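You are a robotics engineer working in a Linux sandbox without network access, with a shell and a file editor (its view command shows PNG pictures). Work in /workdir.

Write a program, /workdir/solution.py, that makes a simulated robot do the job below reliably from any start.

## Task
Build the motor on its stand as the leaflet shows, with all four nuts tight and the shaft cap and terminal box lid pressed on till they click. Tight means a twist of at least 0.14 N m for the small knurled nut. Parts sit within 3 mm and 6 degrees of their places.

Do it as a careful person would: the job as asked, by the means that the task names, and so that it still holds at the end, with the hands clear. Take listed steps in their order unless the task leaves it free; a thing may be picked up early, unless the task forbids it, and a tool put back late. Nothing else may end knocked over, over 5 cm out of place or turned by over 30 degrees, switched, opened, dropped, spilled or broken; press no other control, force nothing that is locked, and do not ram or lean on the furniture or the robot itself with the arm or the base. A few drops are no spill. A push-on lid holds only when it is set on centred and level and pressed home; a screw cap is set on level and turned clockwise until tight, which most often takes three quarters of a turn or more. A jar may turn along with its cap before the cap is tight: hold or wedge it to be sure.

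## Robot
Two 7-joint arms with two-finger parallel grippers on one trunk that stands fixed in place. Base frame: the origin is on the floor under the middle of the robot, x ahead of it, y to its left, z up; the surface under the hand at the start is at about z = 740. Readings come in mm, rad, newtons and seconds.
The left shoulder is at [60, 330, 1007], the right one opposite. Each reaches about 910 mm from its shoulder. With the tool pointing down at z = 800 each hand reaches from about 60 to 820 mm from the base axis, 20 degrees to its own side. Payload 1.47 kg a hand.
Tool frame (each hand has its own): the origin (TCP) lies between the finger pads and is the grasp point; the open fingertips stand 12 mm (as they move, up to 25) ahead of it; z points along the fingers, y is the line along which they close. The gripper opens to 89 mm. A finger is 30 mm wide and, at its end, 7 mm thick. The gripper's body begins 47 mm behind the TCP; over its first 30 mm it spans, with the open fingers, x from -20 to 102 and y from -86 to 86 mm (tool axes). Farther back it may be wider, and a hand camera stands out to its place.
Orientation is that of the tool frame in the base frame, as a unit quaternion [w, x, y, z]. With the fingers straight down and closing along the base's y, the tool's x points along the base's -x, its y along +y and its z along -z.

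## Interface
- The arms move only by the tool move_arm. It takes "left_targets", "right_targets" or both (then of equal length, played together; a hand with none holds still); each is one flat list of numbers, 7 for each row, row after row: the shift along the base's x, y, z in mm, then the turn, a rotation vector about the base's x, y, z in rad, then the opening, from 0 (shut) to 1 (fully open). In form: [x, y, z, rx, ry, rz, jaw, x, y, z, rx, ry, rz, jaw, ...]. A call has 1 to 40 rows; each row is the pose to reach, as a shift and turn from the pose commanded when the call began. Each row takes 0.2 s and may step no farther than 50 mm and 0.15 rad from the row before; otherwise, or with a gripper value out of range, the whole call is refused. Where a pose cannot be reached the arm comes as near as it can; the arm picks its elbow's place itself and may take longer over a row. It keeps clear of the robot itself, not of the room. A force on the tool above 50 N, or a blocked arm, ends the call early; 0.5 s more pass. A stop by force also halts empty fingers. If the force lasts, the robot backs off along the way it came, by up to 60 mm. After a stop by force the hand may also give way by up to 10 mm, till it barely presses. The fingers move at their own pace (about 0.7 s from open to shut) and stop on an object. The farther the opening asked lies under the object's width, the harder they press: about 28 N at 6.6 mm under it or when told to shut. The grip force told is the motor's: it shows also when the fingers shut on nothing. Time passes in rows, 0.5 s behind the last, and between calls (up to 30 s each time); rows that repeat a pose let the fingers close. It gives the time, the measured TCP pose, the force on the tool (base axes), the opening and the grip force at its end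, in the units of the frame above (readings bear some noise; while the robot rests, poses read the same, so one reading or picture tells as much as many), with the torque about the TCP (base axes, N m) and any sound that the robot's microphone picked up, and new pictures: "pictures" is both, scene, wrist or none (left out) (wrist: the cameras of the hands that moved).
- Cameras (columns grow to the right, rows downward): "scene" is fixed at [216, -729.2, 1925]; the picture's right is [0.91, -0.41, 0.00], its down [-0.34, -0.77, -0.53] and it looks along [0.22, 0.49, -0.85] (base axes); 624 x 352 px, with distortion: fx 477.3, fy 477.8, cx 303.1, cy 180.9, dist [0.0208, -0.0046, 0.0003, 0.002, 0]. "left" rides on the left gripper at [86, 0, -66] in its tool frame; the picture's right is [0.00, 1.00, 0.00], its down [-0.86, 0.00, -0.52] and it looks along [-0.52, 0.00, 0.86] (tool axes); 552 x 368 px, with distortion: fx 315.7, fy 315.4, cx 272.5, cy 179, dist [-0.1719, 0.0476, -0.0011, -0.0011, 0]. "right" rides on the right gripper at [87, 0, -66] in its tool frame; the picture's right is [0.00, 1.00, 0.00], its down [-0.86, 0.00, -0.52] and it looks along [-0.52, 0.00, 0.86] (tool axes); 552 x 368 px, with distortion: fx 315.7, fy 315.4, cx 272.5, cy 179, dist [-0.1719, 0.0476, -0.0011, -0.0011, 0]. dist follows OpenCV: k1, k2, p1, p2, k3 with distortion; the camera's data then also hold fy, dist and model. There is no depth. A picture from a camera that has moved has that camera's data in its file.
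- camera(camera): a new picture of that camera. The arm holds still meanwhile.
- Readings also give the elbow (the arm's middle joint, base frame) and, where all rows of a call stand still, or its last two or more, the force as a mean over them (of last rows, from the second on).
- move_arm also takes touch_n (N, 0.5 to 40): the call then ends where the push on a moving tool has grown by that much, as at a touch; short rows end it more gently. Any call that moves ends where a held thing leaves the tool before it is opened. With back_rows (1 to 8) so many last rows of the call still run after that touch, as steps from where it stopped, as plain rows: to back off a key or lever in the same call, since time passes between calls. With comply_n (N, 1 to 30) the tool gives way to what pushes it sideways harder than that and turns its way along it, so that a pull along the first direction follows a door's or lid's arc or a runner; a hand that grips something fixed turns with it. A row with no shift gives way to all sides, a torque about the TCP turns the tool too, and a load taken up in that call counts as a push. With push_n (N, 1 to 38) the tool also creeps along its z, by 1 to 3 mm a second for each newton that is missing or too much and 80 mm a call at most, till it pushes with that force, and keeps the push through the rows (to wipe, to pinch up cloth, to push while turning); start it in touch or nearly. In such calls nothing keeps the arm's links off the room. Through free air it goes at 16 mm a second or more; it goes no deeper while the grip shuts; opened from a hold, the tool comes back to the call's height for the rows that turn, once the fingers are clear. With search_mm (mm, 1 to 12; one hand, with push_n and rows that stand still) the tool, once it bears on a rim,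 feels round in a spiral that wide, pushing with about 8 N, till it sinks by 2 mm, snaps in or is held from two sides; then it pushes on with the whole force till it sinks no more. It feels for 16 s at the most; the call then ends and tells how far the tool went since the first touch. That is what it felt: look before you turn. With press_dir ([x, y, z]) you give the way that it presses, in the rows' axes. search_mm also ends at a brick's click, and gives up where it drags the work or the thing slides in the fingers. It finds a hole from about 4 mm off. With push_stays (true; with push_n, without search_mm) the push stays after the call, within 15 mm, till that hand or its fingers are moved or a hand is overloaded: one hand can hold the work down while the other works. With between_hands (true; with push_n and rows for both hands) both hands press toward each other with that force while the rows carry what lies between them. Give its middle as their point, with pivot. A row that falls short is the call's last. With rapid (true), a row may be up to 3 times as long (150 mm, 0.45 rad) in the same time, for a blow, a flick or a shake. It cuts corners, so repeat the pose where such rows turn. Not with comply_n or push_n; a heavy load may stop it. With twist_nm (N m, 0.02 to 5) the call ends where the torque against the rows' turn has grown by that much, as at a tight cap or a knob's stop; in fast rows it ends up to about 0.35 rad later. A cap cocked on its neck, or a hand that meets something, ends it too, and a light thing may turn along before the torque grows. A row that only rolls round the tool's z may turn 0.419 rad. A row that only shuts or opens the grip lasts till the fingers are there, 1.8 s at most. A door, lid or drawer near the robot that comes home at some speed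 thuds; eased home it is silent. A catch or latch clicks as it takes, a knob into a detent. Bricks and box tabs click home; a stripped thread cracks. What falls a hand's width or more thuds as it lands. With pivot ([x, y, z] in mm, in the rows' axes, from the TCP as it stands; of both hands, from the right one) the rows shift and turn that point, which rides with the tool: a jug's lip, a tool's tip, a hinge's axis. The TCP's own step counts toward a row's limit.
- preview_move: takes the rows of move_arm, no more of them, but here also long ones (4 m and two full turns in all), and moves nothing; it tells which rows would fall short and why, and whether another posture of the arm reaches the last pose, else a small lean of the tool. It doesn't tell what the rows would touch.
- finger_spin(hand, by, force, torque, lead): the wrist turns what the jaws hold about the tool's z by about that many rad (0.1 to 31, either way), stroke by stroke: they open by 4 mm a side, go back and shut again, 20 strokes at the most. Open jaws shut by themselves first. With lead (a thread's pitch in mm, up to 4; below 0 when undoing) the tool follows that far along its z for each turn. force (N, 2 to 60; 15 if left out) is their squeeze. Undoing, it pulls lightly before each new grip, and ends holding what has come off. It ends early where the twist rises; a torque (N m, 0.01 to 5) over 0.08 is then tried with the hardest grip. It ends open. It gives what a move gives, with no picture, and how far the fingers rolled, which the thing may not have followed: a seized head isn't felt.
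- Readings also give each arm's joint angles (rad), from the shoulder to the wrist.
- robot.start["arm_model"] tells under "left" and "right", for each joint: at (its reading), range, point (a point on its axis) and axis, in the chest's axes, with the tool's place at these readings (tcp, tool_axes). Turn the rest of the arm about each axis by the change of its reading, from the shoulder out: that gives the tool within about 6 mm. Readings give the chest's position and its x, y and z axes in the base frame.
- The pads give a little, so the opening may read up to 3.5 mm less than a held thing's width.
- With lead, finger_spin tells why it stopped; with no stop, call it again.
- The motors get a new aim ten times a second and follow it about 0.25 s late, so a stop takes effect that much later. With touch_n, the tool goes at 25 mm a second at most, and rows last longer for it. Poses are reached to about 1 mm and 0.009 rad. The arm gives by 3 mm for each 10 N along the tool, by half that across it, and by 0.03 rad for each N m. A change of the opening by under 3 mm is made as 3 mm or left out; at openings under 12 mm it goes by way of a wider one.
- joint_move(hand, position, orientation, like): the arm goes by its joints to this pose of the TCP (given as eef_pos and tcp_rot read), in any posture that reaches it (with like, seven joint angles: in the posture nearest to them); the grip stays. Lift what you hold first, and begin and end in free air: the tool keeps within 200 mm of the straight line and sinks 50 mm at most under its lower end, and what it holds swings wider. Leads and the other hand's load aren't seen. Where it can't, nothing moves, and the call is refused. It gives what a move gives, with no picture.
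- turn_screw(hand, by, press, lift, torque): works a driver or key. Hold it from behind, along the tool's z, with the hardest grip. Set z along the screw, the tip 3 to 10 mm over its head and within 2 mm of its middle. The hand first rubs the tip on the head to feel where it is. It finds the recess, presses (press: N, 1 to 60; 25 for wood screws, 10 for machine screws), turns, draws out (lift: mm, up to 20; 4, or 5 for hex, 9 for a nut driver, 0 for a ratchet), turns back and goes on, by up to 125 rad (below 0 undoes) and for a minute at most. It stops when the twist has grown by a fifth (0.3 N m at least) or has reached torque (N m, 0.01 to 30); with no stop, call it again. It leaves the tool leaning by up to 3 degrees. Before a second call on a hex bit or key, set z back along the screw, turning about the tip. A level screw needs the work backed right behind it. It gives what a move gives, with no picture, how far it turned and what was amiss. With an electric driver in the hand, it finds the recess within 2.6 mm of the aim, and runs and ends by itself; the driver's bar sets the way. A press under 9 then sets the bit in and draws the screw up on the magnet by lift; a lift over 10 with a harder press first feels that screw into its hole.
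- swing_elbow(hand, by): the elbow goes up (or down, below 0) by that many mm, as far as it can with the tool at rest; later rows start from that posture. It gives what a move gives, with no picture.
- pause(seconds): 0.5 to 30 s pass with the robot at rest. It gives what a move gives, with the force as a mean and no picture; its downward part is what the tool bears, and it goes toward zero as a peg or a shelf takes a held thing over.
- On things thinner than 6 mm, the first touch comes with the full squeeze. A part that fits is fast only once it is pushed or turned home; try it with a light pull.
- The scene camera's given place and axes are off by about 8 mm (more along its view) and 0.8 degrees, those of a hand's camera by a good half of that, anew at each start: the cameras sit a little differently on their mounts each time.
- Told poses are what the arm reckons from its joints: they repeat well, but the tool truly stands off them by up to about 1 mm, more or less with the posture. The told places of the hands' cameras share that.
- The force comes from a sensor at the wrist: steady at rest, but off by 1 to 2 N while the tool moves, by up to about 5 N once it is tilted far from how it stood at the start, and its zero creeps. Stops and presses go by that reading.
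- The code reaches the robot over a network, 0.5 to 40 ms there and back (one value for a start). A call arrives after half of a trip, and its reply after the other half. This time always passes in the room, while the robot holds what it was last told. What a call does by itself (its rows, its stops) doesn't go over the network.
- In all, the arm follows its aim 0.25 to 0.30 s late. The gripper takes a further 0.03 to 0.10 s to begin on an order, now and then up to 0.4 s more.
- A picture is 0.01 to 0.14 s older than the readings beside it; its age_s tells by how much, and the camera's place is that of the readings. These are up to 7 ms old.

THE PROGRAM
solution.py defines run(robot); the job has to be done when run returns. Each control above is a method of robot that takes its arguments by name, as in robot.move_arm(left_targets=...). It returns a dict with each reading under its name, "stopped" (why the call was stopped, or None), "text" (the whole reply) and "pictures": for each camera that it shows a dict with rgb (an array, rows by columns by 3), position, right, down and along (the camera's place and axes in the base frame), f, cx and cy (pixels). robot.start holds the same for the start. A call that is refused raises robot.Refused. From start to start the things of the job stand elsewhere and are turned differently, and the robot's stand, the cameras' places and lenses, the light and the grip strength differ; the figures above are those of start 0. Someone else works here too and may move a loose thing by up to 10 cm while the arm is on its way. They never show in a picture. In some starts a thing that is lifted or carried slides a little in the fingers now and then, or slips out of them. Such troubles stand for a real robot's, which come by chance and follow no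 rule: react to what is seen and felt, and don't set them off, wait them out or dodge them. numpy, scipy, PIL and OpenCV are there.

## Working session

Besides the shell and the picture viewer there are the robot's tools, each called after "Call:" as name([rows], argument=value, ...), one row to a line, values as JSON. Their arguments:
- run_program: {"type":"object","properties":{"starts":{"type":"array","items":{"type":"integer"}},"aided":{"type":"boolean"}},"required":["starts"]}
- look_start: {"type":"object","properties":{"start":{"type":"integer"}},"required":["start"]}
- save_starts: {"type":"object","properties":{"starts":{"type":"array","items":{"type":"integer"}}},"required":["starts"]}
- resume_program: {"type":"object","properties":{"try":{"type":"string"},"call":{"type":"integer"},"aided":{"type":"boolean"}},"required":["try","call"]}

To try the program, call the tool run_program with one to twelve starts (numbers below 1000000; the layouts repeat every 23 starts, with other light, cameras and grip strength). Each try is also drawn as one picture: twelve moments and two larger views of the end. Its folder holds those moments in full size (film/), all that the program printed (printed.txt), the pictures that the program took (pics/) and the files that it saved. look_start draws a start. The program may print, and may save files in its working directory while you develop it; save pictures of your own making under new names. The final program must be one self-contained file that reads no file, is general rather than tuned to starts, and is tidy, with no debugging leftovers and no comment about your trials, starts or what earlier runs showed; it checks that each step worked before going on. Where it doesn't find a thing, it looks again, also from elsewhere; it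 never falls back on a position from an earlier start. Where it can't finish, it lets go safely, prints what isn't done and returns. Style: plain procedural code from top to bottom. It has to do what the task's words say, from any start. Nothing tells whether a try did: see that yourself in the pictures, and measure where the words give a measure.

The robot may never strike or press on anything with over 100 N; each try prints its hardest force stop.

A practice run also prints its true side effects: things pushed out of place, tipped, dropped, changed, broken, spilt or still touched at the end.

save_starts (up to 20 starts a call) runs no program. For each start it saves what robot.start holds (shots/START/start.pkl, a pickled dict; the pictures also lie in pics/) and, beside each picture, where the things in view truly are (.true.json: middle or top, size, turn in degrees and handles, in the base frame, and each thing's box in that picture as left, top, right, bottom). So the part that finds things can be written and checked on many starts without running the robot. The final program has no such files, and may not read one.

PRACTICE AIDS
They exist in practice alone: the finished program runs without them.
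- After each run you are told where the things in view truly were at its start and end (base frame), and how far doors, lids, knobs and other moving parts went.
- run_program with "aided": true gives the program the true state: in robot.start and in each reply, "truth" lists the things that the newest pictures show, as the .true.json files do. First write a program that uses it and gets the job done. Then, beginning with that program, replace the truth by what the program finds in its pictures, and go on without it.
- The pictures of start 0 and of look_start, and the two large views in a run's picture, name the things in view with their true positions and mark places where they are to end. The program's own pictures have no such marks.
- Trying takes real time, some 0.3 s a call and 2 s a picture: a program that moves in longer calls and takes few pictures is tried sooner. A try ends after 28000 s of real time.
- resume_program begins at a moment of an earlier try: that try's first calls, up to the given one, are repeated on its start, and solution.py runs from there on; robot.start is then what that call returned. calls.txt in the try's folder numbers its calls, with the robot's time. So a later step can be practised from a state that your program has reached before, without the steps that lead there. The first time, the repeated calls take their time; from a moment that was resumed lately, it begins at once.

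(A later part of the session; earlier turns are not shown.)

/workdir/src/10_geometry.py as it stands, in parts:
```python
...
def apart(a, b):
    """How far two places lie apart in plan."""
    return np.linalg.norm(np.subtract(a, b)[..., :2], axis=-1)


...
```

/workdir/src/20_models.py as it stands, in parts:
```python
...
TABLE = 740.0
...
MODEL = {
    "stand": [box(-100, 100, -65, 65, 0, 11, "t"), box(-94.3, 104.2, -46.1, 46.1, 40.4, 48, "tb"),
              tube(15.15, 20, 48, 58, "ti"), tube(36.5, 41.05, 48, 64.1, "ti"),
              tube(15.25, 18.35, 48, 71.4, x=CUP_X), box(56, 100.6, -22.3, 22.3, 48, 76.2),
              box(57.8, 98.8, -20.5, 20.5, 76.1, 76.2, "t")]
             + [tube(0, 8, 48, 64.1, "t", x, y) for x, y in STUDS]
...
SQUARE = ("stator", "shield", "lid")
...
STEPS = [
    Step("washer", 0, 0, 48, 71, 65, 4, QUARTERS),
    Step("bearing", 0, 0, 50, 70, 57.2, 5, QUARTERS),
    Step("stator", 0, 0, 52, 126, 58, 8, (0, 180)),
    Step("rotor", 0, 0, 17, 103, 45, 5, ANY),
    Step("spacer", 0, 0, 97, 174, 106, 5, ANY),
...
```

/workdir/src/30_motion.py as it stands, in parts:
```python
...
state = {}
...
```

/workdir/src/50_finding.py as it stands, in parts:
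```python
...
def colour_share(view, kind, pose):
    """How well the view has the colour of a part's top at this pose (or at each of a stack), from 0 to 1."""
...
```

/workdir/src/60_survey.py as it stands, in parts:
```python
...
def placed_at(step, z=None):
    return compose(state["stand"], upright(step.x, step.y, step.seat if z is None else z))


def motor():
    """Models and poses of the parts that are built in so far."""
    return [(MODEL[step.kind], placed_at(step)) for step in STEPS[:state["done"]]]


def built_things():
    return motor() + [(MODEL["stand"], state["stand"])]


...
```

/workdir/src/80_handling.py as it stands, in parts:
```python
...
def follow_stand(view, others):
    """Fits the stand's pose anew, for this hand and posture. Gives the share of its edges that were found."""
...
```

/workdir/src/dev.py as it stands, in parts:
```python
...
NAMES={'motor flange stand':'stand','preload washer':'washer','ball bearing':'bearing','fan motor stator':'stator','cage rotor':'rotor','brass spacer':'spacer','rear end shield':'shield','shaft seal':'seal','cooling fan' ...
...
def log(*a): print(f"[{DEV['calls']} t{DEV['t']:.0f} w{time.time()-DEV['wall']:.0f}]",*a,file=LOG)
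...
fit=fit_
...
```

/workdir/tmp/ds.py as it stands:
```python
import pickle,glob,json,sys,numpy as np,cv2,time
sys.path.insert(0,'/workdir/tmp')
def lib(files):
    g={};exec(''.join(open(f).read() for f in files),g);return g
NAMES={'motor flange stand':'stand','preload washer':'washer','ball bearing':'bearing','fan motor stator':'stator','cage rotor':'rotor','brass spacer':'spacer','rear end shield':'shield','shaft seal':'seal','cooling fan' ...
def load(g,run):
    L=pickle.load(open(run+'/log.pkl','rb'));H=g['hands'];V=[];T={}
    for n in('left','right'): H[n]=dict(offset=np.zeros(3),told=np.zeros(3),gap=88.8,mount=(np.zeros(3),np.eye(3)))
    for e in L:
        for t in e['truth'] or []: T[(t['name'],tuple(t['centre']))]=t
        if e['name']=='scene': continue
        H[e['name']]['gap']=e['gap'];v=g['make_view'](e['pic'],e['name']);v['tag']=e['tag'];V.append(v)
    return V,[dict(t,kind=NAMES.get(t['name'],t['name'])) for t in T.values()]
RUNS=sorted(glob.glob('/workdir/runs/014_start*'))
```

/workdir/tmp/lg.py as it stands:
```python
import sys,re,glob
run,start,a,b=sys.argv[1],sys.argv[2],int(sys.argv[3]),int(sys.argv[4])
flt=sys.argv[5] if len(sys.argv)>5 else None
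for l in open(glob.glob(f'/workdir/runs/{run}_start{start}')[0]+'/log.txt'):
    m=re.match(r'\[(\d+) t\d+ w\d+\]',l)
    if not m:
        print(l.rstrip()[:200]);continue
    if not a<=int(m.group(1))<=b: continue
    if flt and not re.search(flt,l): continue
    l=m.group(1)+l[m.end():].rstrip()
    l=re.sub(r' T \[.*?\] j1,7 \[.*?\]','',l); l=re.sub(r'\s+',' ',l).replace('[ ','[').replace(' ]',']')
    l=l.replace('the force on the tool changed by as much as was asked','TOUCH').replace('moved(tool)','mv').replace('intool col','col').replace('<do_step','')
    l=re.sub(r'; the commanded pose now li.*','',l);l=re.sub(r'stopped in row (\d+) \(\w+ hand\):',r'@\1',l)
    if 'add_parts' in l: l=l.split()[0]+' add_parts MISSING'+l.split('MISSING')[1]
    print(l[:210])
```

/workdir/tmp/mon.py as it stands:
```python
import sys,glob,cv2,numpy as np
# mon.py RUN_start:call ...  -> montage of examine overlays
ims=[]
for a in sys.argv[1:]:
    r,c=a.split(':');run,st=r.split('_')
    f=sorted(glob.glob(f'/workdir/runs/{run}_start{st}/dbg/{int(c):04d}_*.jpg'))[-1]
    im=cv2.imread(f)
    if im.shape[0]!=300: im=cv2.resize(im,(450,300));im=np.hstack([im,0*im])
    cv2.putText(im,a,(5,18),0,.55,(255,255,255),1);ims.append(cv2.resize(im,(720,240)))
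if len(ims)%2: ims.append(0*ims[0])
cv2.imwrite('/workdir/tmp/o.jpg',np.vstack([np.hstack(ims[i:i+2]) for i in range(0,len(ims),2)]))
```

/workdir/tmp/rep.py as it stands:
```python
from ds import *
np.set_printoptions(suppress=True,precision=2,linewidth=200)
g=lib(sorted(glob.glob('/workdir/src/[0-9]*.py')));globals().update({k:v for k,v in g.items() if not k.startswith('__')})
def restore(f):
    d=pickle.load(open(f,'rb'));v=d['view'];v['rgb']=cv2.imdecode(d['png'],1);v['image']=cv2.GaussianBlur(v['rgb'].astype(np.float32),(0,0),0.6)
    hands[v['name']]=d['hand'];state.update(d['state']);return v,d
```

View /workdir/tmp/o.jpg

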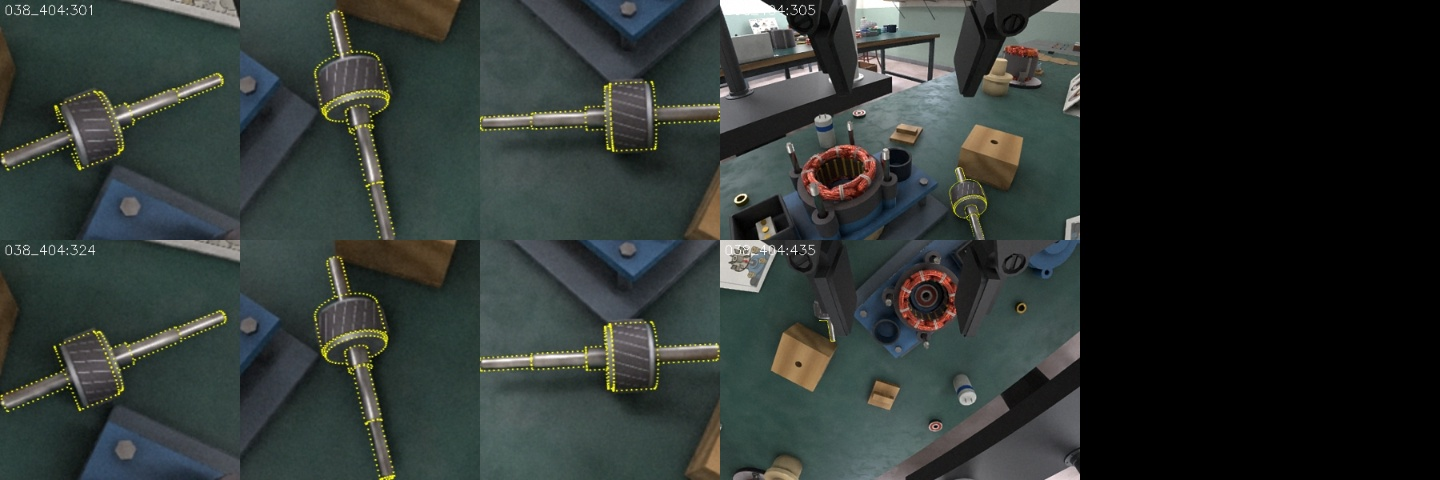

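```bash
cd /workdir; for s in 402 406 408 409 410 411 412; do echo "== $s"; python3 tmp/lg.py 038 $s 0 9999 'plan_grasp rotor|EXAMINE rotor|drop rotor|TROUBLE.*rotor|stray_spots rotor' | sed 's/np.float64//g' | cut -c1-170 | head -9; done
```

```text
== 402
172 ** plan_grasp rotor [527.4 337.4 749.] -> left 285 0 True
180 INJECT TROUBLE drop rotor h72 s147
181 !! set_in TROUBLE the rotor slipped out of the fingers
186 ** stray_spots rotor [[(761.0), (-11.0), (740.0)], [(737.0), (231.0), (740.0)], [(795.0), (317.0), (740.0)], [np.flo
193 EXAMINE rotor spot [760.5 -10.8 740.] q 0.39 11s top -87 mid [784.3 -13.5 760.3] mv [74.7 -12.1 5.2] z 20.3 lean 90.0 yaw -87.2 at [780.6 59.4] TRUE-est [-44.3 225.5]
201 EXAMINE rotor spot [736.5 231.2 740.] q 0.41 11s top -78 mid [740.4 211.9 760.3] mv [-16.2 50.2 -21.8] z 20.3 lean 90.0 yaw -78.3 at [725.6 283.3] TRUE-est [-0.4 0.1]
201 ** plan_grasp rotor [725.6 283.3 760.3] -> left 102 30 True
203 ** plan_grasp rotor [758.2 141.9 760.3] -> left 103 -60 True
205 ** plan_grasp rotor [750.2 139.8 760.3] -> left 266 30 True
== 406
471 ** plan_grasp rotor [732.9 329.1 749.] -> left 285 0 True
480 INJECT TROUBLE drop rotor h109 s48
481 !! set_in TROUBLE the rotor slipped out of the fingers
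486 ** stray_spots rotor [[(827.0), (-9.0), (740.0)], [(825.0), (67.0), (740.0)], [(825.0), (133.0), (740.0)], [np.float
493 EXAMINE rotor spot [827.1 -8.8 740.] q 0.28 10s top 173 mid [819.4 -19.7 760.3] mv [30.7 63.2 -6.2] z 20.3 lean 90.0 yaw 173.2 at [891.9 -28.3] TRUE-est [-81.4 -101.3
500 EXAMINE rotor spot [825.1 67.2 740.] q 0.45 9s top 74 mid [844.2 15.8 766.7] mv [98.3 80. 3.3] z 38.6 lean 99.4 yaw -70.4 at [824.8 -53.6] TRUE-est [-106.2 -136.8] z 
506 EXAMINE rotor spot [825.1 133.2 740.] q 0.37 10s top -94 mid [863.3 83.4 760.3] mv [28.2 -43.1 -11.5] z 20.3 lean 90.0 yaw -93.7 at [868.1 156.2] TRUE-est [-125.3 -20
515 EXAMINE rotor spot [751.1 -130.8 740.] q 0.35 10s top -173 mid [737.7 -123. 760.3] mv [24.9 57.8 -14.6] z 20.3 lean 90.0 yaw -173.2 at [810.2 -114.4] TRUE-est [0.3 2.
515 ** plan_grasp rotor [810.2 -114.4 760.3] -> left 7 30 True
== 408
102 ** plan_grasp rotor [648.6 288.8 749.] -> left 120 -5 True
113 INJECT TROUBLE drop rotor h70 s202
114 !! set_in TROUBLE the rotor slipped out of the fingers
118 ** stray_spots rotor [[(533.0), (163.0), (740.0)], [(387.0), (73.0), (740.0)], [(587.0), (-3.0), (788.0)], [np.float
124 EXAMINE rotor spot [532.7 163. 740.] q 0.45 11s top -137 mid [520.6 150.3 760.3] mv [-47.4 19.7 -29.2] z 20.3 lean 90.0 yaw -137.4 at [574.3 199.6] TRUE-est [1.4 0.7]
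124 ** plan_grasp rotor [574.3 199.6 760.3] -> left 223 -60 True
141 EXAMINE rotor spot [521.3 150. 740.] q 0.42 10s top -137 mid [520.5 150.4 760.3] mv [-61.4 30.5 -31.6] z 20.3 lean 90.0 yaw -137.3 at [574.1 199.9] TRUE-est [1.5 0.6]
141 !! grasp TROUBLE the fingers didn't get hold of the rotor
143 ** plan_grasp rotor [574.1 199.9 760.3] -> left 43 30 True
== 409
110 ** plan_grasp rotor [527.3 427.8 749.] -> left 300 0 True
123 INJECT TROUBLE drop rotor h71 s195
124 !! set_in TROUBLE the rotor slipped out of the fingers
129 ** stray_spots rotor [[(710.0), (265.0), (740.0)], [(828.0), (367.0), (740.0)], [(754.0), (325.0), (740.0)], [np.flo
135 EXAMINE rotor spot [709.5 265.3 740.] q 0.43 10s top -86 mid [712.7 247.7 760.3] mv [-25.2 47.1 -24.9] z 20.3 lean 90.0 yaw -85.7 at [707.2 320.5] TRUE-est [0.3 1.3] 
135 ** plan_grasp rotor [707.2 320.5 760.3] -> left 94 30 True
152 EXAMINE rotor spot [712.4 247.8 740.] q 0.42 10s top -85 mid [713. 248. 760.3] mv [-30.9 64.2 -26.2] z 20.3 lean 90.0 yaw -85.4 at [707.1 320.8] TRUE-est [0. 1.] z -7
152 !! grasp TROUBLE the fingers didn't get hold of the rotor
154 ** plan_grasp rotor [707.1 320.8 760.3] -> left 95 30 True
== 410
132 ** plan_grasp rotor [673.8 254.9 749.] -> left 120 0 True
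140 INJECT TROUBLE drop rotor h92 s97
141 !! set_in TROUBLE the rotor slipped out of the fingers
145 ** stray_spots rotor [[(724.0), (39.0), (740.0)], [(840.0), (-121.0), (740.0)], [(858.0), (-1.0), (740.0)], [np.floa
151 EXAMINE rotor spot [723.7 39.5 740.] q 0.45 10s top -82 mid [724.9 22. 760.3] mv [-48.5 2.1 -33.8] z 20.3 lean 90.0 yaw -82.5 at [715.3 94.4] TRUE-est [1.1 2.] z -8 t
151 ** plan_grasp rotor [715.3 94.4 760.3] -> right -82 -60 True
170 EXAMINE rotor spot [724.6 22.9 740.] q 0.42 10s top -83 mid [724.9 21.9 760.3] mv [-63.3 -10.5 -38.3] z 20.3 lean 90.0 yaw -83.0 at [716. 94.3] TRUE-est [1.1 2.1] z -
170 !! grasp TROUBLE the fingers didn't get hold of the rotor
172 ** plan_grasp rotor [716. 94.3 760.3] -> right -83 -60 True
== 411
198 ** plan_grasp rotor [528.6 314.4 749.] -> left 75 0 True
208 INJECT TROUBLE drop rotor h70 s212
209 !! set_in TROUBLE the rotor slipped out of the fingers
213 ** stray_spots rotor [[(467.0), (185.0), (740.0)], [(287.0), (165.0), (740.0)], [(429.0), (13.0), (751.0)], [np.floa
219 EXAMINE rotor spot [467.5 185.4 740.] q 0.47 11s top -128 mid [458.7 171.2 760.3] mv [-45. 27.4 -28.8] z 20.3 lean 90.0 yaw -128.3 at [503.9 228.5] TRUE-est [-0.7 0.8
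219 ** plan_grasp rotor [503.9 228.5 760.3] -> left 232 -60 True
== 412
184 ** plan_grasp rotor [501.5 426.6 749.] -> left 225 0 True
193 INJECT TROUBLE drop rotor h70 s124
194 !! set_in TROUBLE the rotor slipped out of the fingers
199 ** stray_spots rotor [[(495.0), (217.0), (740.0)], [(477.0), (147.0), (740.0)], [(497.0), (17.0), (740.0)]]
205 EXAMINE rotor spot [495.1 217.2 740.] q 0.50 10s top -107 mid [489.8 199.9 760.3] mv [-32.7 40.9 -26.2] z 20.3 lean 90.0 yaw -106.6 at [510.7 269.8] TRUE-est [1.2 0.1
205 ** plan_grasp rotor [510.7 269.8 760.3] -> left 73 30 True
221 EXAMINE rotor spot [490.8 202.2 740.] q 0.49 10s top -107 mid [489.7 199.8 760.3] mv [-40.7 54.3 -27.6] z 20.3 lean 90.0 yaw -106.5 at [510.5 269.8] TRUE-est [1.3 0.2
221 !! grasp TROUBLE the fingers didn't get hold of the rotor
223 ** plan_grasp rotor [510.5 269.8 760.3] -> left 73 30 True
```

```bash
cd /workdir; f(){ python3 tmp/lg.py 038 $1 $2 $3 | grep -v "fit \|travel<" | cut -c1-175; echo; }; f 412 206 216; f 409 136 147;  f 410 152 165; f 408 125 136
```

```text
208 identify rotor q 0.44 col 0.88 mv [-2.2 1. 1.3] z 20.3 lean 90.0 yaw -105.6 at [510.4 272.5] TRUE-est [0.2 -2.2] z -9 tilt 90 yaw 164.0
208 ** approach
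209 L grasp<bring 1 p [475.1 144.8 861.7] tip 96.7 yaw 73/30 gap 17.6 0N F [-1. 0.8 -0.5]
210 L settle<grasp 2 p [474.4 146.1 861.9] tip 96.9 yaw 74/30 gap 17.6 0N F [-0.9 0.9 -0.6]
211 L settle<grasp 2 p [475.2 146.5 860.7] tip 95.7 yaw 74/30 gap 17.6 0N F [-0.9 0.4 -0.5]
212 L settle<grasp 2 p [475.5 145.4 861.7] tip 96.7 yaw 74/30 gap 17.6 0N F [-0.9 0.7 -0.4]
213 L grasp<bring 3 p [475.5 145. 822.7] tip 57.7 yaw 74/30 gap 17.6 0N F [-0.7 -0.2 0.7] @2 TOUCH
214 L grasp<bring 2 p [475.5 145.1 822.7] tip 57.7 yaw 74/30 gap 17.6 0N F [-0.8 0.8 0.1]
215 L rise<grasp 5 p [476. 145.1 873.4] tip 108.4 yaw 74/30 gap 17.6 0N F [-1. 0.8 -1.]

138 identify rotor q 0.47 col 0.98 mv [-0.1 1.7 0.1] z 20.3 lean 90.0 yaw -84.5 at [705.5 320.5] TRUE-est [0.6 1.2] z -7 tilt 90 yaw -175.0
138 ** approach
139 L grasp<bring 1 p [694.7 196.1 945.7] tip 180.7 yaw 94/30 gap 17.5 0N F [0.2 -0.1 0.3]
140 L settle<grasp 3 p [701.2 194.3 946.3] tip 181.3 yaw 95/30 gap 17.5 0N F [0.1 0.1 0.2] left hand out of reach, approached as far as the arm can: row 1 (row 1: the arm is s
141 L settle<grasp 2 p [700.8 194.7 945.3] tip 180.3 yaw 94/30 gap 17.5 0N F [0.4 0. 0.4] left hand out of reach, approached as far as the arm can: row 1 (row 1: the arm is st
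142 L settle<grasp 2 p [700.6 194.7 944.3] tip 179.3 yaw 94/30 gap 17.5 0N F [0.2 0. 0.1] left hand out of reach, approached as far as the arm can: row 1 (row 1: the arm is st
143 L settle<grasp 2 p [701.9 194.9 944.8] tip 179.8 yaw 95/30 gap 17.5 0N F [0.5 0. 0.2] left hand out of reach, approached as far as the arm can: row 1 (row 1: the arm is st
144 L grasp<bring 5 p [719.7 189.8 781.9] tip 16.9 yaw 95/30 gap 17.5 0N F [0.4 0. 0.7] @5 TOUCH
145 L grasp<bring 2 p [717.9 190.5 781.8] tip 16.8 yaw 95/30 gap 17.5 0N F [0.6 0.1 0.2]
146 L rise<grasp 5 p [711.2 191.2 832.2] tip 67.2 yaw 95/30 gap 17.5 0N F [0.3 0.2 0.2]

154 identify rotor q 0.49 col 1.00 mv [0.5 0.5 0.8] z 20.3 lean 90.0 yaw -83.0 at [715.7 95.4] TRUE-est [1.4 1.1] z -8 tilt 90 yaw -173.0
154 ** approach
155 R grasp<bring 1 p [732.8 -38.8 837.9] tip 72.9 yaw -82/-60 gap 17.6 0N F [-0.5 0. 0.2]
156 R settle<grasp 2 p [732.3 -40.8 824.2] tip 59.2 yaw -83/-60 gap 17.6 0N F [-0.4 0.1 0.2]
157 R settle<grasp 2 p [733.8 -40.6 824.8] tip 59.8 yaw -83/-60 gap 17.6 0N F [-0.1 0.3 0.1]
158 R settle<grasp 2 p [733. -42.1 824.7] tip 59.7 yaw -83/-60 gap 17.6 0N F [-0.2 0.4 0.3]
159 R settle<grasp 2 p [732.4 -40.9 824.7] tip 59.7 yaw -83/-60 gap 17.6 0N F [-0.5 0.5 0.4]
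160 R grasp<bring 2 p [733.7 -40.9 809.2] tip 44.2 yaw -83/-60 gap 17.6 0N F [-0.4 0.1 0.1] @1 TOUCH
161 R grasp<bring 2 p [733.6 -40.9 809.2] tip 44.2 yaw -83/-60 gap 17.6 0N F [-0.5 -0.1 0.]
162 R rise<grasp 5 p [732.6 -40.5 859.5] tip 94.5 yaw -83/-60 gap 17.6 0N F [-0.4 0.3 -0.1]
164 L unwind<make_room joint_move p [399.7 419.9 1059.7] tip 307.6 yaw 50/0 gap 88.9 0N F [0.4 0.3 -0.3]

126 identify rotor q 0.46 col 1.00 mv [0.2 -0.4 0.3] z 20.3 lean 90.0 yaw -136.6 at [574.4 200.2] TRUE-est [0.7 1.] z -4 tilt 90 yaw -47.0
126 ** approach
127 L grasp<bring 1 p [474.8 110.2 838.5] tip 73.5 yaw 223/-60 gap 18.2 0N F [0.2 0.2 -0.5]
128 L settle<grasp 3 p [474.2 105.9 818.6] tip 53.6 yaw 223/-60 gap 18.2 0N F [0.2 0.1 -0.5]
129 L settle<grasp 2 p [473.1 106.5 817.6] tip 52.6 yaw 223/-60 gap 18.2 0N F [0.4 0.2 -0.5]
130 L grasp<bring 2 p [474.2 105.4 773.5] tip 8.5 yaw 223/-60 gap 18.2 0N F [0.2 -0.2 -0.1] @2 TOUCH
131 L grasp<bring 2 p [474.2 105.5 773.5] tip 8.5 yaw 223/-60 gap 18.2 0N F [0.5 -0.2 -0.3]
132 L rise<grasp 5 p [473.7 106.1 823.3] tip 58.3 yaw 223/-60 gap 18.2 0N F [0.4 -0.1 -0.5]
```

```bash
cd /workdir; f(){ python3 tmp/lg.py 038 $1 $2 $3 | grep -v "fit \|travel<" | cut -c1-175; echo; }; f 402 201 230 | head -30; f 406 515 530; python3 tmp/mon.py 038_412:221 038_409:152 038_410:170 038_408:141 038_402:201 038_402:193 038_406:515 038_406:500
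```

```text
201 EXAMINE rotor spot [736.5 231.2 740.] q 0.41 11s top -78 mid [740.4 211.9 760.3] mv [-16.2 50.2 -21.8] z 20.3 lean 90.0 yaw -78.3 at [725.6 283.3] TRUE-est [-0.4 0.1] z -4
201 ** look_near
201 ** follow_up
201 ** plan_grasp rotor [725.6 283.3 760.3] -> left 102 30 True
203 identify rotor q 0.29 col 0.00 mv [125.4 -3.6 -72.9] z 20.3 lean 90.0 yaw 103.2 at [758.2 141.9] TRUE-est [-1.5 -1.] z -4 tilt 90 yaw 12.0
203 ** plan_grasp rotor [758.2 141.9 760.3] -> left 103 -60 True
205 identify rotor q 0.38 col 0.97 mv [0.1 8.3 0.2] z 20.3 lean 90.0 yaw 85.9 at [750.2 139.8] TRUE-est [-15.4 -0.6] z -4 tilt 90 yaw 12.0
205 ** plan_grasp rotor [750.2 139.8 760.3] -> left 266 30 True
208 identify rotor q 0.47 col 1.00 mv [119.5 -29.6 -69.4] z 20.3 lean 90.0 yaw -78.0 at [730.8 279.8] TRUE-est [-6. 3.6] z -4 tilt 90 yaw 12.0
215 EXAMINE rotor spot [746. 208.4 740.] q 0.46 11s top -78 mid [740.2 211.5 762.2] mv [-16.6 75.3 -23.4] z 22.2 lean 90.0 yaw -77.8 at [724.8 282.9] TRUE-est [-0.2 0.5] z -4 
215 ** plan_grasp rotor [724.8 282.9 762.2] -> left 102 30 True
217 identify rotor q 0.30 col 0.00 mv [126.1 -4.2 -73.] z 22.2 lean 90.0 yaw 103.7 at [759.2 141.3] TRUE-est [-1.9 -0.2] z -4 tilt 90 yaw 12.0
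217 ** plan_grasp rotor [759.2 141.3 762.2] -> left 104 -60 True
219 identify rotor q 0.49 col 1.00 mv [-72.6 0.8 -126.1] z 22.2 lean 90.0 yaw -75.7 at [724.8 282.7] TRUE-est [-2.8 0.] z -4 tilt 90 yaw 12.0
219 ** plan_grasp rotor [724.8 282.7 762.2] -> left 104 30 True
221 identify rotor q 0.25 col 0.00 mv [1.5 1.1 -0.9] z 22.2 lean 90.0 yaw -86.2 at [724.1 280.8] TRUE-est [11. 4.1] z -4 tilt 90 yaw 12.0
227 EXAMINE rotor spot [729. 207.9 741.9] q 0.35 10s top 91 mid [768.6 160.6 762.2] mv [25.5 -124.8 -18.] z 22.2 lean 90.0 yaw 91.0 at [769.8 87.6] TRUE-est [-28.6 51.4] z -4 
227 ** plan_grasp rotor [769.8 87.6 762.2] -> left 91 -60 True
230 identify rotor q 0.37 col 1.00 mv [4.5 -24.4 7.8] z 22.2 lean 90.0 yaw 107.8 at [794.4 79.] TRUE-est [-32.1 63.4] z -4 tilt 90 yaw 12.0
230 ** plan_grasp rotor [794.4 79. 762.2] -> left 108 -60 True

515 EXAMINE rotor spot [751.1 -130.8 740.] q 0.35 10s top -173 mid [737.7 -123. 760.3] mv [24.9 57.8 -14.6] z 20.3 lean 90.0 yaw -173.2 at [810.2 -114.4] TRUE-est [0.3 2.] z -
515 ** look_near
515 ** follow_up
515 ** plan_grasp rotor [810.2 -114.4 760.3] -> left 7 30 True
519 identify rotor q 0.34 col 1.00 mv [-7.2 0.8 4.2] z 20.3 lean 90.0 yaw -175.0 at [818.4 -112.6] TRUE-est [-7.7 -2.1] z -13 tilt 84 yaw 88.0
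519 ** plan_grasp rotor [818.4 -112.6 760.3] -> left 5 30 True
521 identify rotor q 0.39 col 1.00 mv [-7.6 -0.4 4.3] z 20.3 lean 90.0 yaw -174.7 at [827.1 -112.2] TRUE-est [-16.5 -2.] z -13 tilt 84 yaw 88.0
521 ** plan_grasp rotor [827.1 -112.2 760.3] -> left 5 30 True
523 identify rotor q 0.36 col 1.00 mv [9.6 1.4 -5.5] z 20.3 lean 90.0 yaw -174.3 at [816. -111.9] TRUE-est [-5.4 -1.8] z -13 tilt 84 yaw 88.0
```

View /workdir/tmp/o.jpg

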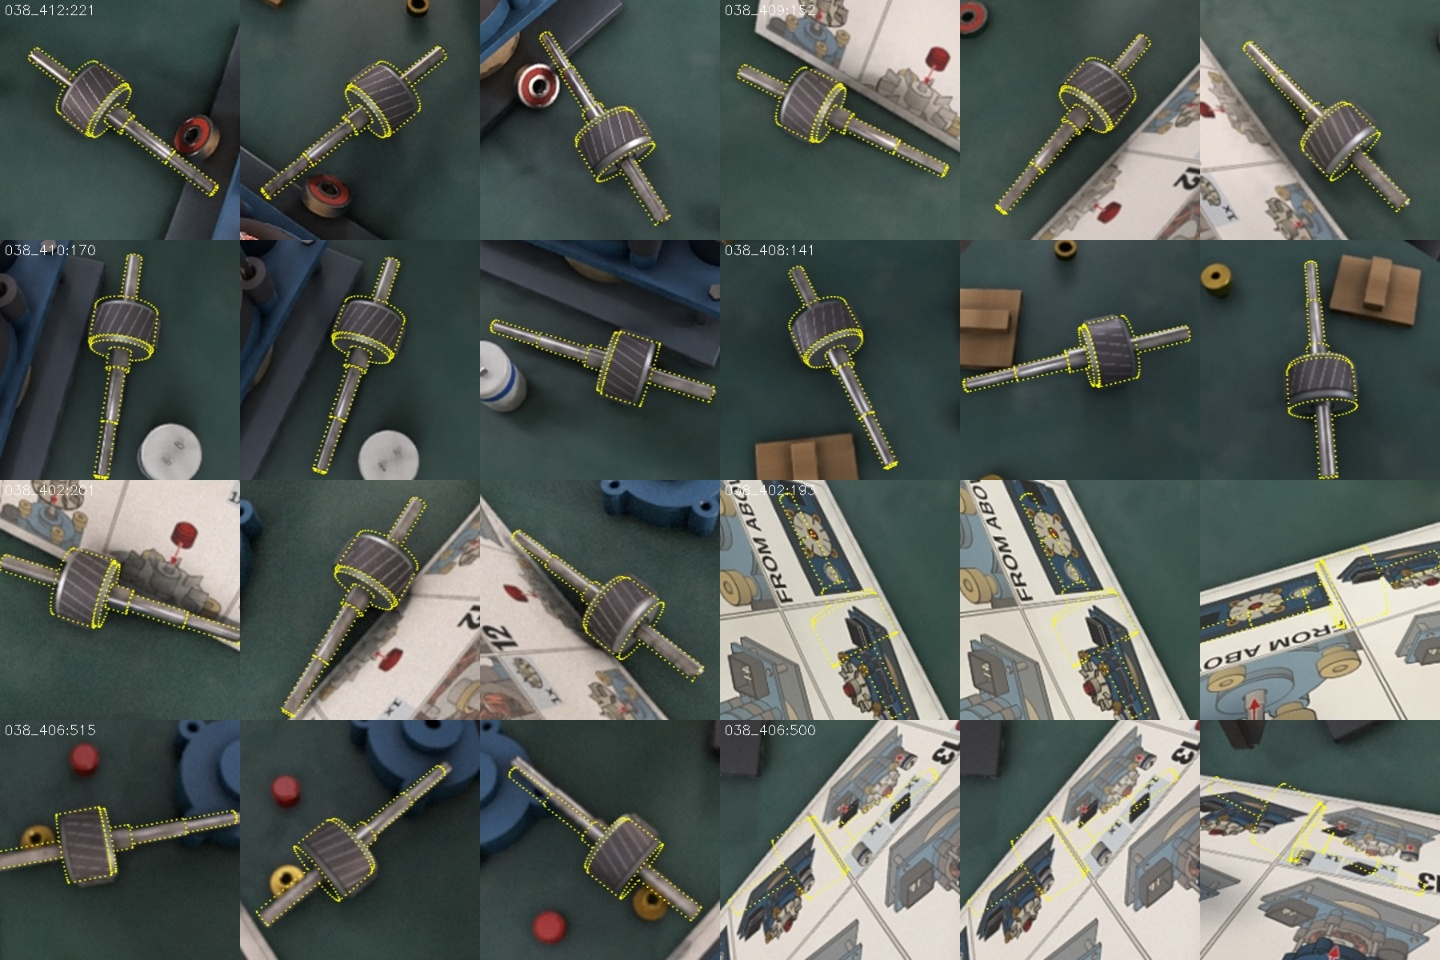

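```bash
cd /workdir; for s in 401 402 403 404 405 406 407 408 409 410 411 412; do echo "== $s"; python3 tmp/lg.py 038 $s 0 9999 'plan_grasp washer|close_on|STEP 1 ' | awk '/STEP 1/{exit} /plan_grasp/{pg=$0} /close_on/{ if ($0 ~ /gap 3[6-9]/) {pre=$0} else {split(pg,a,"->"); print $1, a[2], "|", substr(pre,index(pre,"tip"),9), "|", substr($0,index($0,"p ["),90)} }' | tail -n +2 | cut -c1-150; done
```

```text
== 401
68  right -15 -8 True | tip 2.0 y | p [387.8 90.8 766.6] tip 1.8 yaw -16/-8 gap 27.5 18N F [-2.5 -4.8 16.]
92  right -15 -8 True | tip 1.7 y | p [388.6 91.9 766.9] tip 2.1 yaw -15/-7 gap 27.5 17N F [-2.5 -4. 17.2]
== 402
== 403
87  left 225 -8 True | tip 1.7 y | p [557.9 241.3 766.7] tip 1.9 yaw 225/-8 gap 27.5 18N F [-2.8 -0.1 15.8]
== 404
64  right 15 -8 True | tip 1.1 y | p [447.7 70.8 767.3] tip 2.4 yaw 15/-7 gap 25.5 0N F [-0.1 -0.2 1.7] @4 the held thing lef
87  right -15 -8 True | tip 1.2 y | p [445.9 72.4 766.6] tip 1.8 yaw -15/-8 gap 28.1 16N F [-2.1 -5.2 17.2]
114  right -15 -8 True | tip 1.2 y | p [445. 73.7 766.3] tip 1.5 yaw -15/-8 gap 28.1 17N F [-3.5 -3.6 16.8]
139  right -15 -8 True | tip 1.2 y | p [443.9 74.4 764.9] tip 1.0 yaw -15/-8 gap 40.0 0N F [-2.9 -0.9 13.4]
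140  right -15 -8 True | tip 1.2 y | p [446.3 75.6 767.3] tip 2.4 yaw -15/-8 gap 25.5 0N F [-0.4 0.1 2.7] @5 the held thing lef
161  right 15 -8 True | tip 1.4 y | p [447.1 75.9 767.1] tip 2.2 yaw 15/-7 gap 25.5 0N F [-0.7 -0.7 1.5] @5 the held thing lef
179  left 225 -8 True | tip 1.4 y | p [454.1 80. 765.4] tip 1.5 yaw 225/-8 gap 40.0 1N F [-2.4 1.2 12.5]
180  left 225 -8 True | tip 1.4 y | p [455.1 79. 766.8] tip 2.0 yaw 225/-8 gap 27.8 17N F [-1.8 -0.4 15.]
== 405
== 406
70  right -30 -8 True |  | p [500.5 89.2 765.6] tip 1.8 yaw -30/-8 gap 40.7 4N F [-4.6 -4.5 17.1]
71  right -30 -8 True |  | p [501.6 90.5 766.8] tip 2.0 yaw -30/-8 gap 27.8 20N F [-1.4 -1.5 16.]
96  right -30 -8 True |  | p [499.4 92.9 765.5] tip 1.7 yaw -31/-8 gap 40.7 4N F [-5.3 -4.7 16.8]
97  right -30 -8 True |  | p [500.7 94.5 766.8] tip 2.0 yaw -31/-8 gap 27.8 20N F [-2.2 -0.9 16.]
120  right -30 -8 True |  | p [498.7 91.7 765.6] tip 1.8 yaw -30/-8 gap 40.7 4N F [-3.5 -4.9 18.1]
121  right -30 -8 True |  | p [498.6 92. 768.6] tip 3.7 yaw -30/-8 gap 25.5 0N F [0. 0.2 0.6] @3 the held thing left t
189  right -30 -8 True |  | p [497.5 91.3 765.7] tip 1.9 yaw -30/-8 gap 40.7 3N F [-4.3 -3. 16.4]
190  right -30 -8 True |  | p [498.7 91.7 766.8] tip 2.0 yaw -30/-8 gap 28.1 6N F [-2.7 -2.9 15.5]
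213  right -30 -8 True |  | p [497.6 91.3 765.8] tip 1.9 yaw -30/-8 gap 40.3 3N F [-4.7 -4.2 16.3]
214  right -30 -8 True |  | p [500. 90.2 766.7] tip 1.9 yaw -30/-7 gap 28.1 3N F [-1.4 -3.7 15.]
278  right -30 -8 True |  | p [496.3 91. 765.5] tip 1.7 yaw -30/-8 gap 40.7 5N F [-4.7 -5.7 16.4]
279  right -30 -8 True |  | p [497.8 93.7 768.1] tip 3.2 yaw -30/-8 gap 25.9 0N F [-0.4 0. 2.9] @5 the held thing left
324  left 30 -8 True |  | p [496.9 85. 765.6] tip 1.7 yaw 30/-8 gap 40.3 3N F [-4.5 2.8 15.7]
325  left 30 -8 True |  | p [499.7 85. 766.6] tip 1.9 yaw 30/-7 gap 28.5 4N F [-1.5 2.9 16.7]
== 407
62  left 285 8 True |  | p [532.5 190.4 765.2] tip 1.3 yaw 285/8 gap 40.3 2N F [-1.5 2.3 12.1]
63  left 285 8 True |  | p [532.4 190.1 766.7] tip 1.9 yaw 285/8 gap 27.6 17N F [-3.6 2.8 16.2]
84  left 270 8 True | tip 1.7 y | p [531.8 187.4 766.6] tip 1.8 yaw 270/8 gap 27.6 16N F [-4.1 1.3 15.1]
125  left 270 -8 True | tip 1.8 y | p [535.5 101.2 766.7] tip 1.9 yaw 270/-8 gap 27.6 18N F [-5.6 2.4 17.4]
== 408
== 409
== 410
== 411
65  left 240 8 True |  | p [418.4 101.7 765.6] tip 1.8 yaw 240/8 gap 40.9 4N F [-4.4 4.2 15.4]
66  left 240 8 True |  | p [420.3 100.8 766.7] tip 1.9 yaw 240/8 gap 28.3 5N F [-3. 2.3 17.]
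87  left 270 -8 True |  | p [423.1 110.4 765.7] tip 1.8 yaw 270/-8 gap 40.0 3N F [-3.8 3.3 17.]
88  left 270 -8 True |  | p [425.1 109.7 766.5] tip 1.7 yaw 270/-8 gap 27.7 4N F [-1.4 3.4 16.6]
109  left 270 -8 True |  | p [424.7 111.4 765.7] tip 1.8 yaw 270/-8 gap 40.3 4N F [-4.2 3.1 17.3]
110  left 270 -8 True |  | p [424.9 110.7 766.8] tip 2.0 yaw 270/-8 gap 27.7 21N F [-5.1 2. 17.7]
132  left 270 8 True |  | p [422.1 103.8 765.8] tip 1.9 yaw 270/8 gap 40.0 2N F [-2.8 5.5 14.9]
133  left 270 8 True |  | p [423.4 102. 766.9] tip 2.1 yaw 270/8 gap 27.7 4N F [-0.7 3.2 14.8]
== 412
65  left 240 -8 True |  | p [462.2 221.9 766.1] tip 1.8 yaw 240/-8 gap 35.6 2N F [-4.2 0.4 16.]
66  left 240 -8 True |  | p [462.8 221.6 768.3] tip 3.4 yaw 240/-8 gap 26.0 0N F [-0.6 0.2 0.] @3 the held thing lef
86  left 210 -8 True | tip 1.9 y | p [466.7 219.1 766.9] tip 2.1 yaw 210/-8 gap 28.4 17N F [-4.7 2.7 15.4]
108  left 225 -8 True | tip 1.8 y | p [470.8 217.5 767.2] tip 2.4 yaw 225/-8 gap 26.4 0N F [0.2 -0.3 2.] @5 the held thing lef
127  right 30 8 True | tip 1.8 y | p [472.2 219.3 767.2] tip 2.8 yaw 30/8 gap 34.8 4N F [-5.3 -6.8 15.5]
128  right 30 8 True | tip 1.8 y | p [473.8 220.7 767.8] tip 3.0 yaw 30/8 gap 28.0 18N F [-2.7 -3.4 16.]
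```

```bash
cd /workdir; f(){ python3 tmp/lg.py 038 $1 $2 $3 | grep -v "fit " | cut -c1-165; echo; }; f 406 66 76; f 407 60 68; f 407 123 130;  f 411 108 114; f 403 85 93
```

```text
66 R settle<grasp 2 p [498.5 89.3 778.] tip 14.0 yaw -30/-8 gap 38.9 0N F [-0.3 0.1 0.4]
67 R settle<grasp 2 p [499.9 87.9 777.8] tip 13.8 yaw -30/-8 gap 38.9 0N F [-0.4 0. 0.3]
68 R grasp<bring 1 p [500.1 88.1 766.] tip 2.0 yaw -30/-8 gap 38.5 0N F [-1. -0.5 2.6]
69 R grasp<bring 1 p [500.1 88.2 766.] tip 2.0 yaw -30/-8 gap 38.9 0N F [-1.4 -0.8 4.4]
70 R close_on<grasp 5 p [500.5 89.2 765.6] tip 1.8 yaw -30/-8 gap 40.7 4N F [-4.6 -4.5 17.1]
71 R close_on<grasp 5 p [501.6 90.5 766.8] tip 2.0 yaw -30/-8 gap 27.8 20N F [-1.4 -1.5 16.]
72 R rise<grasp 3 p [498.9 88.6 780.] tip 15.1 yaw -30/-8 gap 25.5 0N F [-0.2 0.1 0.2] @3 the held thing left the tool; the commanded pose is now the measured one
72 !! grasp TROUBLE the washer slipped out of the fingers
73 R open_fingers<free_hands 2 p [499. 88.6 780.1] tip 15.7 yaw -30/-8 gap 33.7 0N F [-0.1 0.2 0.2]
74 R rise<free_hands 5 p [498.6 88.4 829.9] tip 65.5 yaw -30/-8 gap 33.7 0N F [-0.2 0.2 0.3]
74 ** free_hands
75 R travel<travel 20 p [400.8 -420.5 1059.8] tip 295.4 yaw -89/0 gap 33.7 0N F [-0.2 0. 0.1]
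76 L travel<travel 40 p [440.3 205.3 1034.3] tip 282.2 yaw 98/-9 gap 88.8 0N F [0.4 0.2 0.3]

60 L settle<grasp 2 p [530.7 190.1 778.8] tip 14.8 yaw 285/8 gap 38.5 0N F [-0.1 -0.1 0.4]
61 L grasp<bring 1 p [530. 190.3 766.2] tip 2.2 yaw 285/8 gap 38.5 0N F [0.1 -0.2 0.6] @1 TOUCH
62 L close_on<grasp 5 p [532.5 190.4 765.2] tip 1.3 yaw 285/8 gap 40.3 2N F [-1.5 2.3 12.1]
63 L close_on<grasp 5 p [532.4 190.1 766.7] tip 1.9 yaw 285/8 gap 27.6 17N F [-3.6 2.8 16.2]
64 L rise<grasp 3 p [530.1 189. 783.2] tip 18.3 yaw 285/8 gap 26.0 0N F [-0.3 -0.2 0.] @3 the held thing left the tool; the commanded pose is now the measured one
64 !! grasp TROUBLE the washer slipped out of the fingers
65 L open_fingers<free_hands 2 p [530. 189. 783.2] tip 18.8 yaw 285/8 gap 34.1 0N F [-0.2 -0.1 0.2]
66 L rise<free_hands 5 p [529.9 189.4 833.1] tip 68.7 yaw 285/8 gap 34.1 0N F [-0.1 0. 0.2]
66 ** free_hands
67 L travel<travel 26 p [509.1 183. 954.8] tip 202.7 yaw 135/-5 gap 88.9 0N F [-0.1 -0.1 0.2]
68 L travel<travel 19 p [492.8 179.3 1019.1] tip 267.0 yaw 24/-15 gap 88.9 0N F [-0.1 -0.1 0.1]

123 L grasp<bring 1 p [533.9 103.1 766.] tip 2.0 yaw 270/-8 gap 38.7 0N F [-1.5 1.8 2.8]
124 L close_on<grasp 5 p [534.4 103.3 765.7] tip 1.8 yaw 270/-8 gap 39.5 2N F [-5.4 3.9 16.4]
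125 L close_on<grasp 5 p [535.5 101.2 766.7] tip 1.9 yaw 270/-8 gap 27.6 18N F [-5.6 2.4 17.4]
126 L grasp<bring 1 p [536.5 100.9 768.1] tip 3.2 yaw 270/-7 gap 25.5 0N F [0.2 0. 2.2] @1 the held thing left the tool; the commanded pose is now the measured one
126 !! grasp TROUBLE the washer slipped out of the fingers
127 L open_fingers<free_hands 2 p [535.4 102. 766.4] tip 1.9 yaw 270/-7 gap 33.3 0N F [-2.1 2. 1.2]
128 L rise<free_hands 5 p [536. 101. 817.4] tip 52.9 yaw 270/-7 gap 33.3 0N F [-0.2 0.1 -0.1]
128 ** free_hands
129 L travel<travel 28 p [512.6 91.3 955.2] tip 203.1 yaw 106/-12 gap 88.9 0N F [0. 0.5 -0.2]
130 L travel<travel 16 p [499.4 86.4 1018.6] tip 266.5 yaw 14/-15 gap 88.9 0N F [-0.1 0.2 0.]

108 L grasp<bring 1 p [423.8 111.2 766.2] tip 2.2 yaw 270/-8 gap 38.9 0N F [-0.2 -0.1 0.7] @1 TOUCH
109 L close_on<grasp 5 p [424.7 111.4 765.7] tip 1.8 yaw 270/-8 gap 40.3 4N F [-4.2 3.1 17.3]
110 L close_on<grasp 5 p [424.9 110.7 766.8] tip 2.0 yaw 270/-8 gap 27.7 21N F [-5.1 2. 17.7]
111 L rise<grasp 3 p [423.3 112.6 784.] tip 19.1 yaw 270/-8 gap 26.0 0N F [0.1 0.1 -0.1] @3 the held thing left the tool; the commanded pose is now the measured one
111 !! grasp TROUBLE the washer slipped out of the fingers
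112 L open_fingers<free_hands 2 p [423.2 112.7 784.] tip 19.6 yaw 270/-8 gap 33.9 0N F [0. 0.1 0.]
113 L rise<free_hands 5 p [423.1 113. 833.9] tip 69.5 yaw 270/-8 gap 33.9 0N F [0. 0.3 -0.2]
113 ** free_hands
114 L travel<travel 28 p [399.2 105.3 954.6] tip 202.5 yaw 107/-12 gap 88.8 0N F [0.1 0.2 0.]

85 L grasp<bring 1 p [555.1 243. 766.4] tip 2.4 yaw 225/-8 gap 38.4 0N F [0.4 1.7 2.8]
86 L close_on<grasp 5 p [557.5 241.3 765.6] tip 1.7 yaw 225/-8 gap 39.7 2N F [-2.3 -0.1 12.7]
87 L close_on<grasp 5 p [557.9 241.3 766.7] tip 1.9 yaw 225/-8 gap 27.5 18N F [-2.8 -0.1 15.8]
88 L rise<grasp 3 p [555.5 243.1 783.2] tip 18.4 yaw 225/-8 gap 27.5 18N F [-0.2 -0.1 -0.2]
88 ** grasp
89 L travel<travel 18 p [683.7 128.7 839.9] tip 75.1 yaw 183/-8 gap 27.5 18N F [-0.2 -0.3 0.2]
90 ** measure_hold held [-9.3 -0.2 25.4] level -7.8
91 L settle<line_up 2 p [683. 130.1 834.3] tip 69.5 yaw 183/-8 gap 27.5 18N F [0. -0.2 0.1]
92 L lower<feel_in 7 p [683. 130.2 825.1] tip 60.3 yaw 183/-8 gap 27.5 18N F [0.1 -0.6 0.7] @5 TOUCH
92 ** lower washer foot 58.7
93 L lower<press_home 6 p [683.4 130.1 825.2] tip 60.4 yaw 183/-8 gap 27.5 18N F [-0.3 -0.2 0.8] @4 TOUCH
93 ** lower washer foot 58.8
```

```bash
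cd /workdir; cat tmp/t18.py | head -40; cat tmp/base.py | head -40; nproc; ls runs | sed 's/_start.*//' | sort | uniq -c | tail -12
```

```text
from rep import *
import os,re,sys,time
cv2.setNumThreads(1)
def likely_of(bare):
    hull=cv2.convexHull(cv2.findNonZero(bare.astype(np.uint8)));table=cv2.fillConvexPoly(np.zeros(bare.shape,np.uint8),hull,1)
    return 0.35+0.25*table+0.4*ndimage.binary_dilation(bare,iterations=3)
k=0
for d in sorted(glob.glob('/workdir/runs/03[12]_start*')):
    if not glob.glob(d+'/ck_*'): continue
    ck=pickle.load(open(sorted(glob.glob(d+'/ck_*'))[0],'rb'))['state']
    seen=[]
    for l in open(d+'/log.txt'):
        m=re.match(r'\[(\d+) .*EXAMINE (\w+) spot \[(.*?)\] q ([\d.]+) .*mid \[(.*?)\].*TRUE-est \[(.*?)\] z (\S+) tilt (\d+)',l)
        if not m: continue
        c=int(m.group(1));kind=m.group(2);spot=np.array(m.group(3).split(),float)
        if any(kk==kind and apart(s,spot)<25 for kk,s in seen): continue
        seen.append((kind,spot));k+=1
        if k%2!=int(sys.argv[1]): continue
        fs=[f for f in (f'{d}/dbg/{j:04d}.pkl' for j in range(c-9,c+1)) if os.path.exists(f)][-3:]
        V=[restore(f) for f in fs]
        for kk in('cells','bare','others'): state[kk]=ck[kk]
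        state['likely']=likely_of(ck['bare'])
        state['parts']=[p for p in state['parts'] if not(p['kind']==kind and apart(middle_of(kind,p['pose']),spot)<15)]
        true=np.array(m.group(5).split(),float)[:2]+np.array(m.group(6).split(),float)
        p,q=fit_fallen([v for v,_ in V],kind,spot,built_things())
        err=apart(middle_of(kind,p)[:2],true)
        print(kind,'TRUE ' if err<8 else 'false',d[14:],c,f"old {m.group(4)} q {q:.2f} new {int(is_new(kind,p))} lik {cells_at(state['likely'],middle_of(kind,p)):.2f} => {q*is_new(kind,p)*cells_at(state['likely'],middle_of(kind,p)):.2f} err {err:.0f} lean {lean_of(p[1]):.0f}/{m.group(8)} z {spot_under(kind,p)[2]-740:.0f}/{m.group(7)}",flush=True)
import numpy as np, cv2, pickle
from scipy.spatial.transform import Rotation as Rot
DOWN=np.diag([-1.,1,-1])
S={}
def q2R(q): return Rot.from_quat([q[1],q[2],q[3],q[0]]).as_matrix()
def Rz(a): return Rot.from_euler('z',a,degrees=True).as_matrix()
def Ry(a): return Rot.from_euler('y',a,degrees=True).as_matrix()
def Rx(a): return Rot.from_euler('x',a,degrees=True).as_matrix()
def init(robot):
    S['robot']=robot; S['r']=robot.start
    for h in ('left','right'):
        S[h]=dict(p=np.array(robot.start[h+'_eef_pos'],float),R=q2R(robot.start[h+'_tcp_rot']),j=min(1,robot.start[h+'_finger_gap']/88.8))
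def go(h,p=None,R=None,j=None,step=45,pics='none',hold=1,**kw):
    c=S[h]; p=c['p'] if p is None else np.array(p,float); R=c['R'] if R is None else R; j=c['j'] if j is None else j
    d=p-c['p']; rv=Rot.from_matrix(R@c['R'].T).as_rotvec()
    n=int(max(1,np.ceil(np.linalg.norm(d)/step),np.ceil(np.linalg.norm(rv)/0.14)))
    rows=[]
    for i in list(range(1,n+1))+[n]*hold: rows+=list(d*i/n)+list(rv*i/n)+[j]
    r=S['robot'].move_arm(**{h+'_targets':[float(x) for x in rows]},pictures=pics,**kw)
    c.update(p=p,R=R,j=j); S['r']=r
    e=np.array(r[h+'_eef_pos'])-p
    Rm=q2R(r[h+'_tcp_rot']); er=Rot.from_matrix(Rm@R.T).as_rotvec()
    if r['stopped'] or np.linalg.norm(e)>3 or np.linalg.norm(er)>0.03:
        print('go',h,p.round(1),'err',e.round(1),er.round(3),r['stopped']); c.update(p=p+e,R=Rm)
    return r
CAMP=np.array([86.5,0,-66]); CAMA=np.array([-0.518,0,0.855])
def look(h,target,dist,yaw=0,pitch=0,**kw):
    R=Rz(yaw)@Ry(-pitch)@DOWN
    p=np.array(target,float)-R@(CAMP+CAMA*dist)
    return go(h,p,R,pics='wrist',**kw)
2
     12 027
     12 028
      2 029
      1 030
      2 031
     12 032
     12 033
      6 034
      4 035
     12 036
     12 037
     12 038
```

```bash
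cd /workdir/tmp; cat rep.py; cat > t19.py <<'E'
from rep import *
import re,sys
cv2.setNumThreads(1)
for d in sorted(glob.glob('/workdir/runs/03[2378]_start*'))[int(sys.argv[1])::2]:
    for l in open(d+'/log.txt'):
        m=re.match(r'\[(\d+) .*\*\* find_in_place (\w+) (\S+) (\w+)',l)
        if not m: continue
        f=f'{d}/dbg/{int(m.group(1)):04d}.pkl'
        v,D=restore(f);step=STEPS[state['done']];model=MODEL[step.kind]
        follow_stand(v,motor()+[(model,placed_at(step))]);goal=placed_at(step)
        pose,share=fit([v],model,goal,(.5,.5,.3,0,0,2*(step.kind in SQUARE)),built_things())
        T=[t for t in D['truth'] if NAMES.get(t['name'])==step.kind and apart(np.array(t['centre'])[:2],goal[0][:2])<6 and abs(t['foot_top_z'][0]-goal[0][2])<4]
        print(step.kind,int(bool(T)),f"{share:.2f} {colour_share(v,step.kind,pose):.2f}",int(state['released'][1][2]>TABLE+step.caught),m.group(3),m.group(4),d[14:],m.group(1),flush=True)
E
grep -n NAMES rep.py
```

```text
from ds import *
np.set_printoptions(suppress=True,precision=2,linewidth=200)
g=lib(sorted(glob.glob('/workdir/src/[0-9]*.py')));globals().update({k:v for k,v in g.items() if not k.startswith('__')})
def restore(f):
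    d=pickle.load(open(f,'rb'));v=d['view'];v['rgb']=cv2.imdecode(d['png'],1);v['image']=cv2.GaussianBlur(v['rgb'].astype(np.float32),(0,0),0.6)
    hands[v['name']]=d['hand'];state.update(d['state']);return v,d
```

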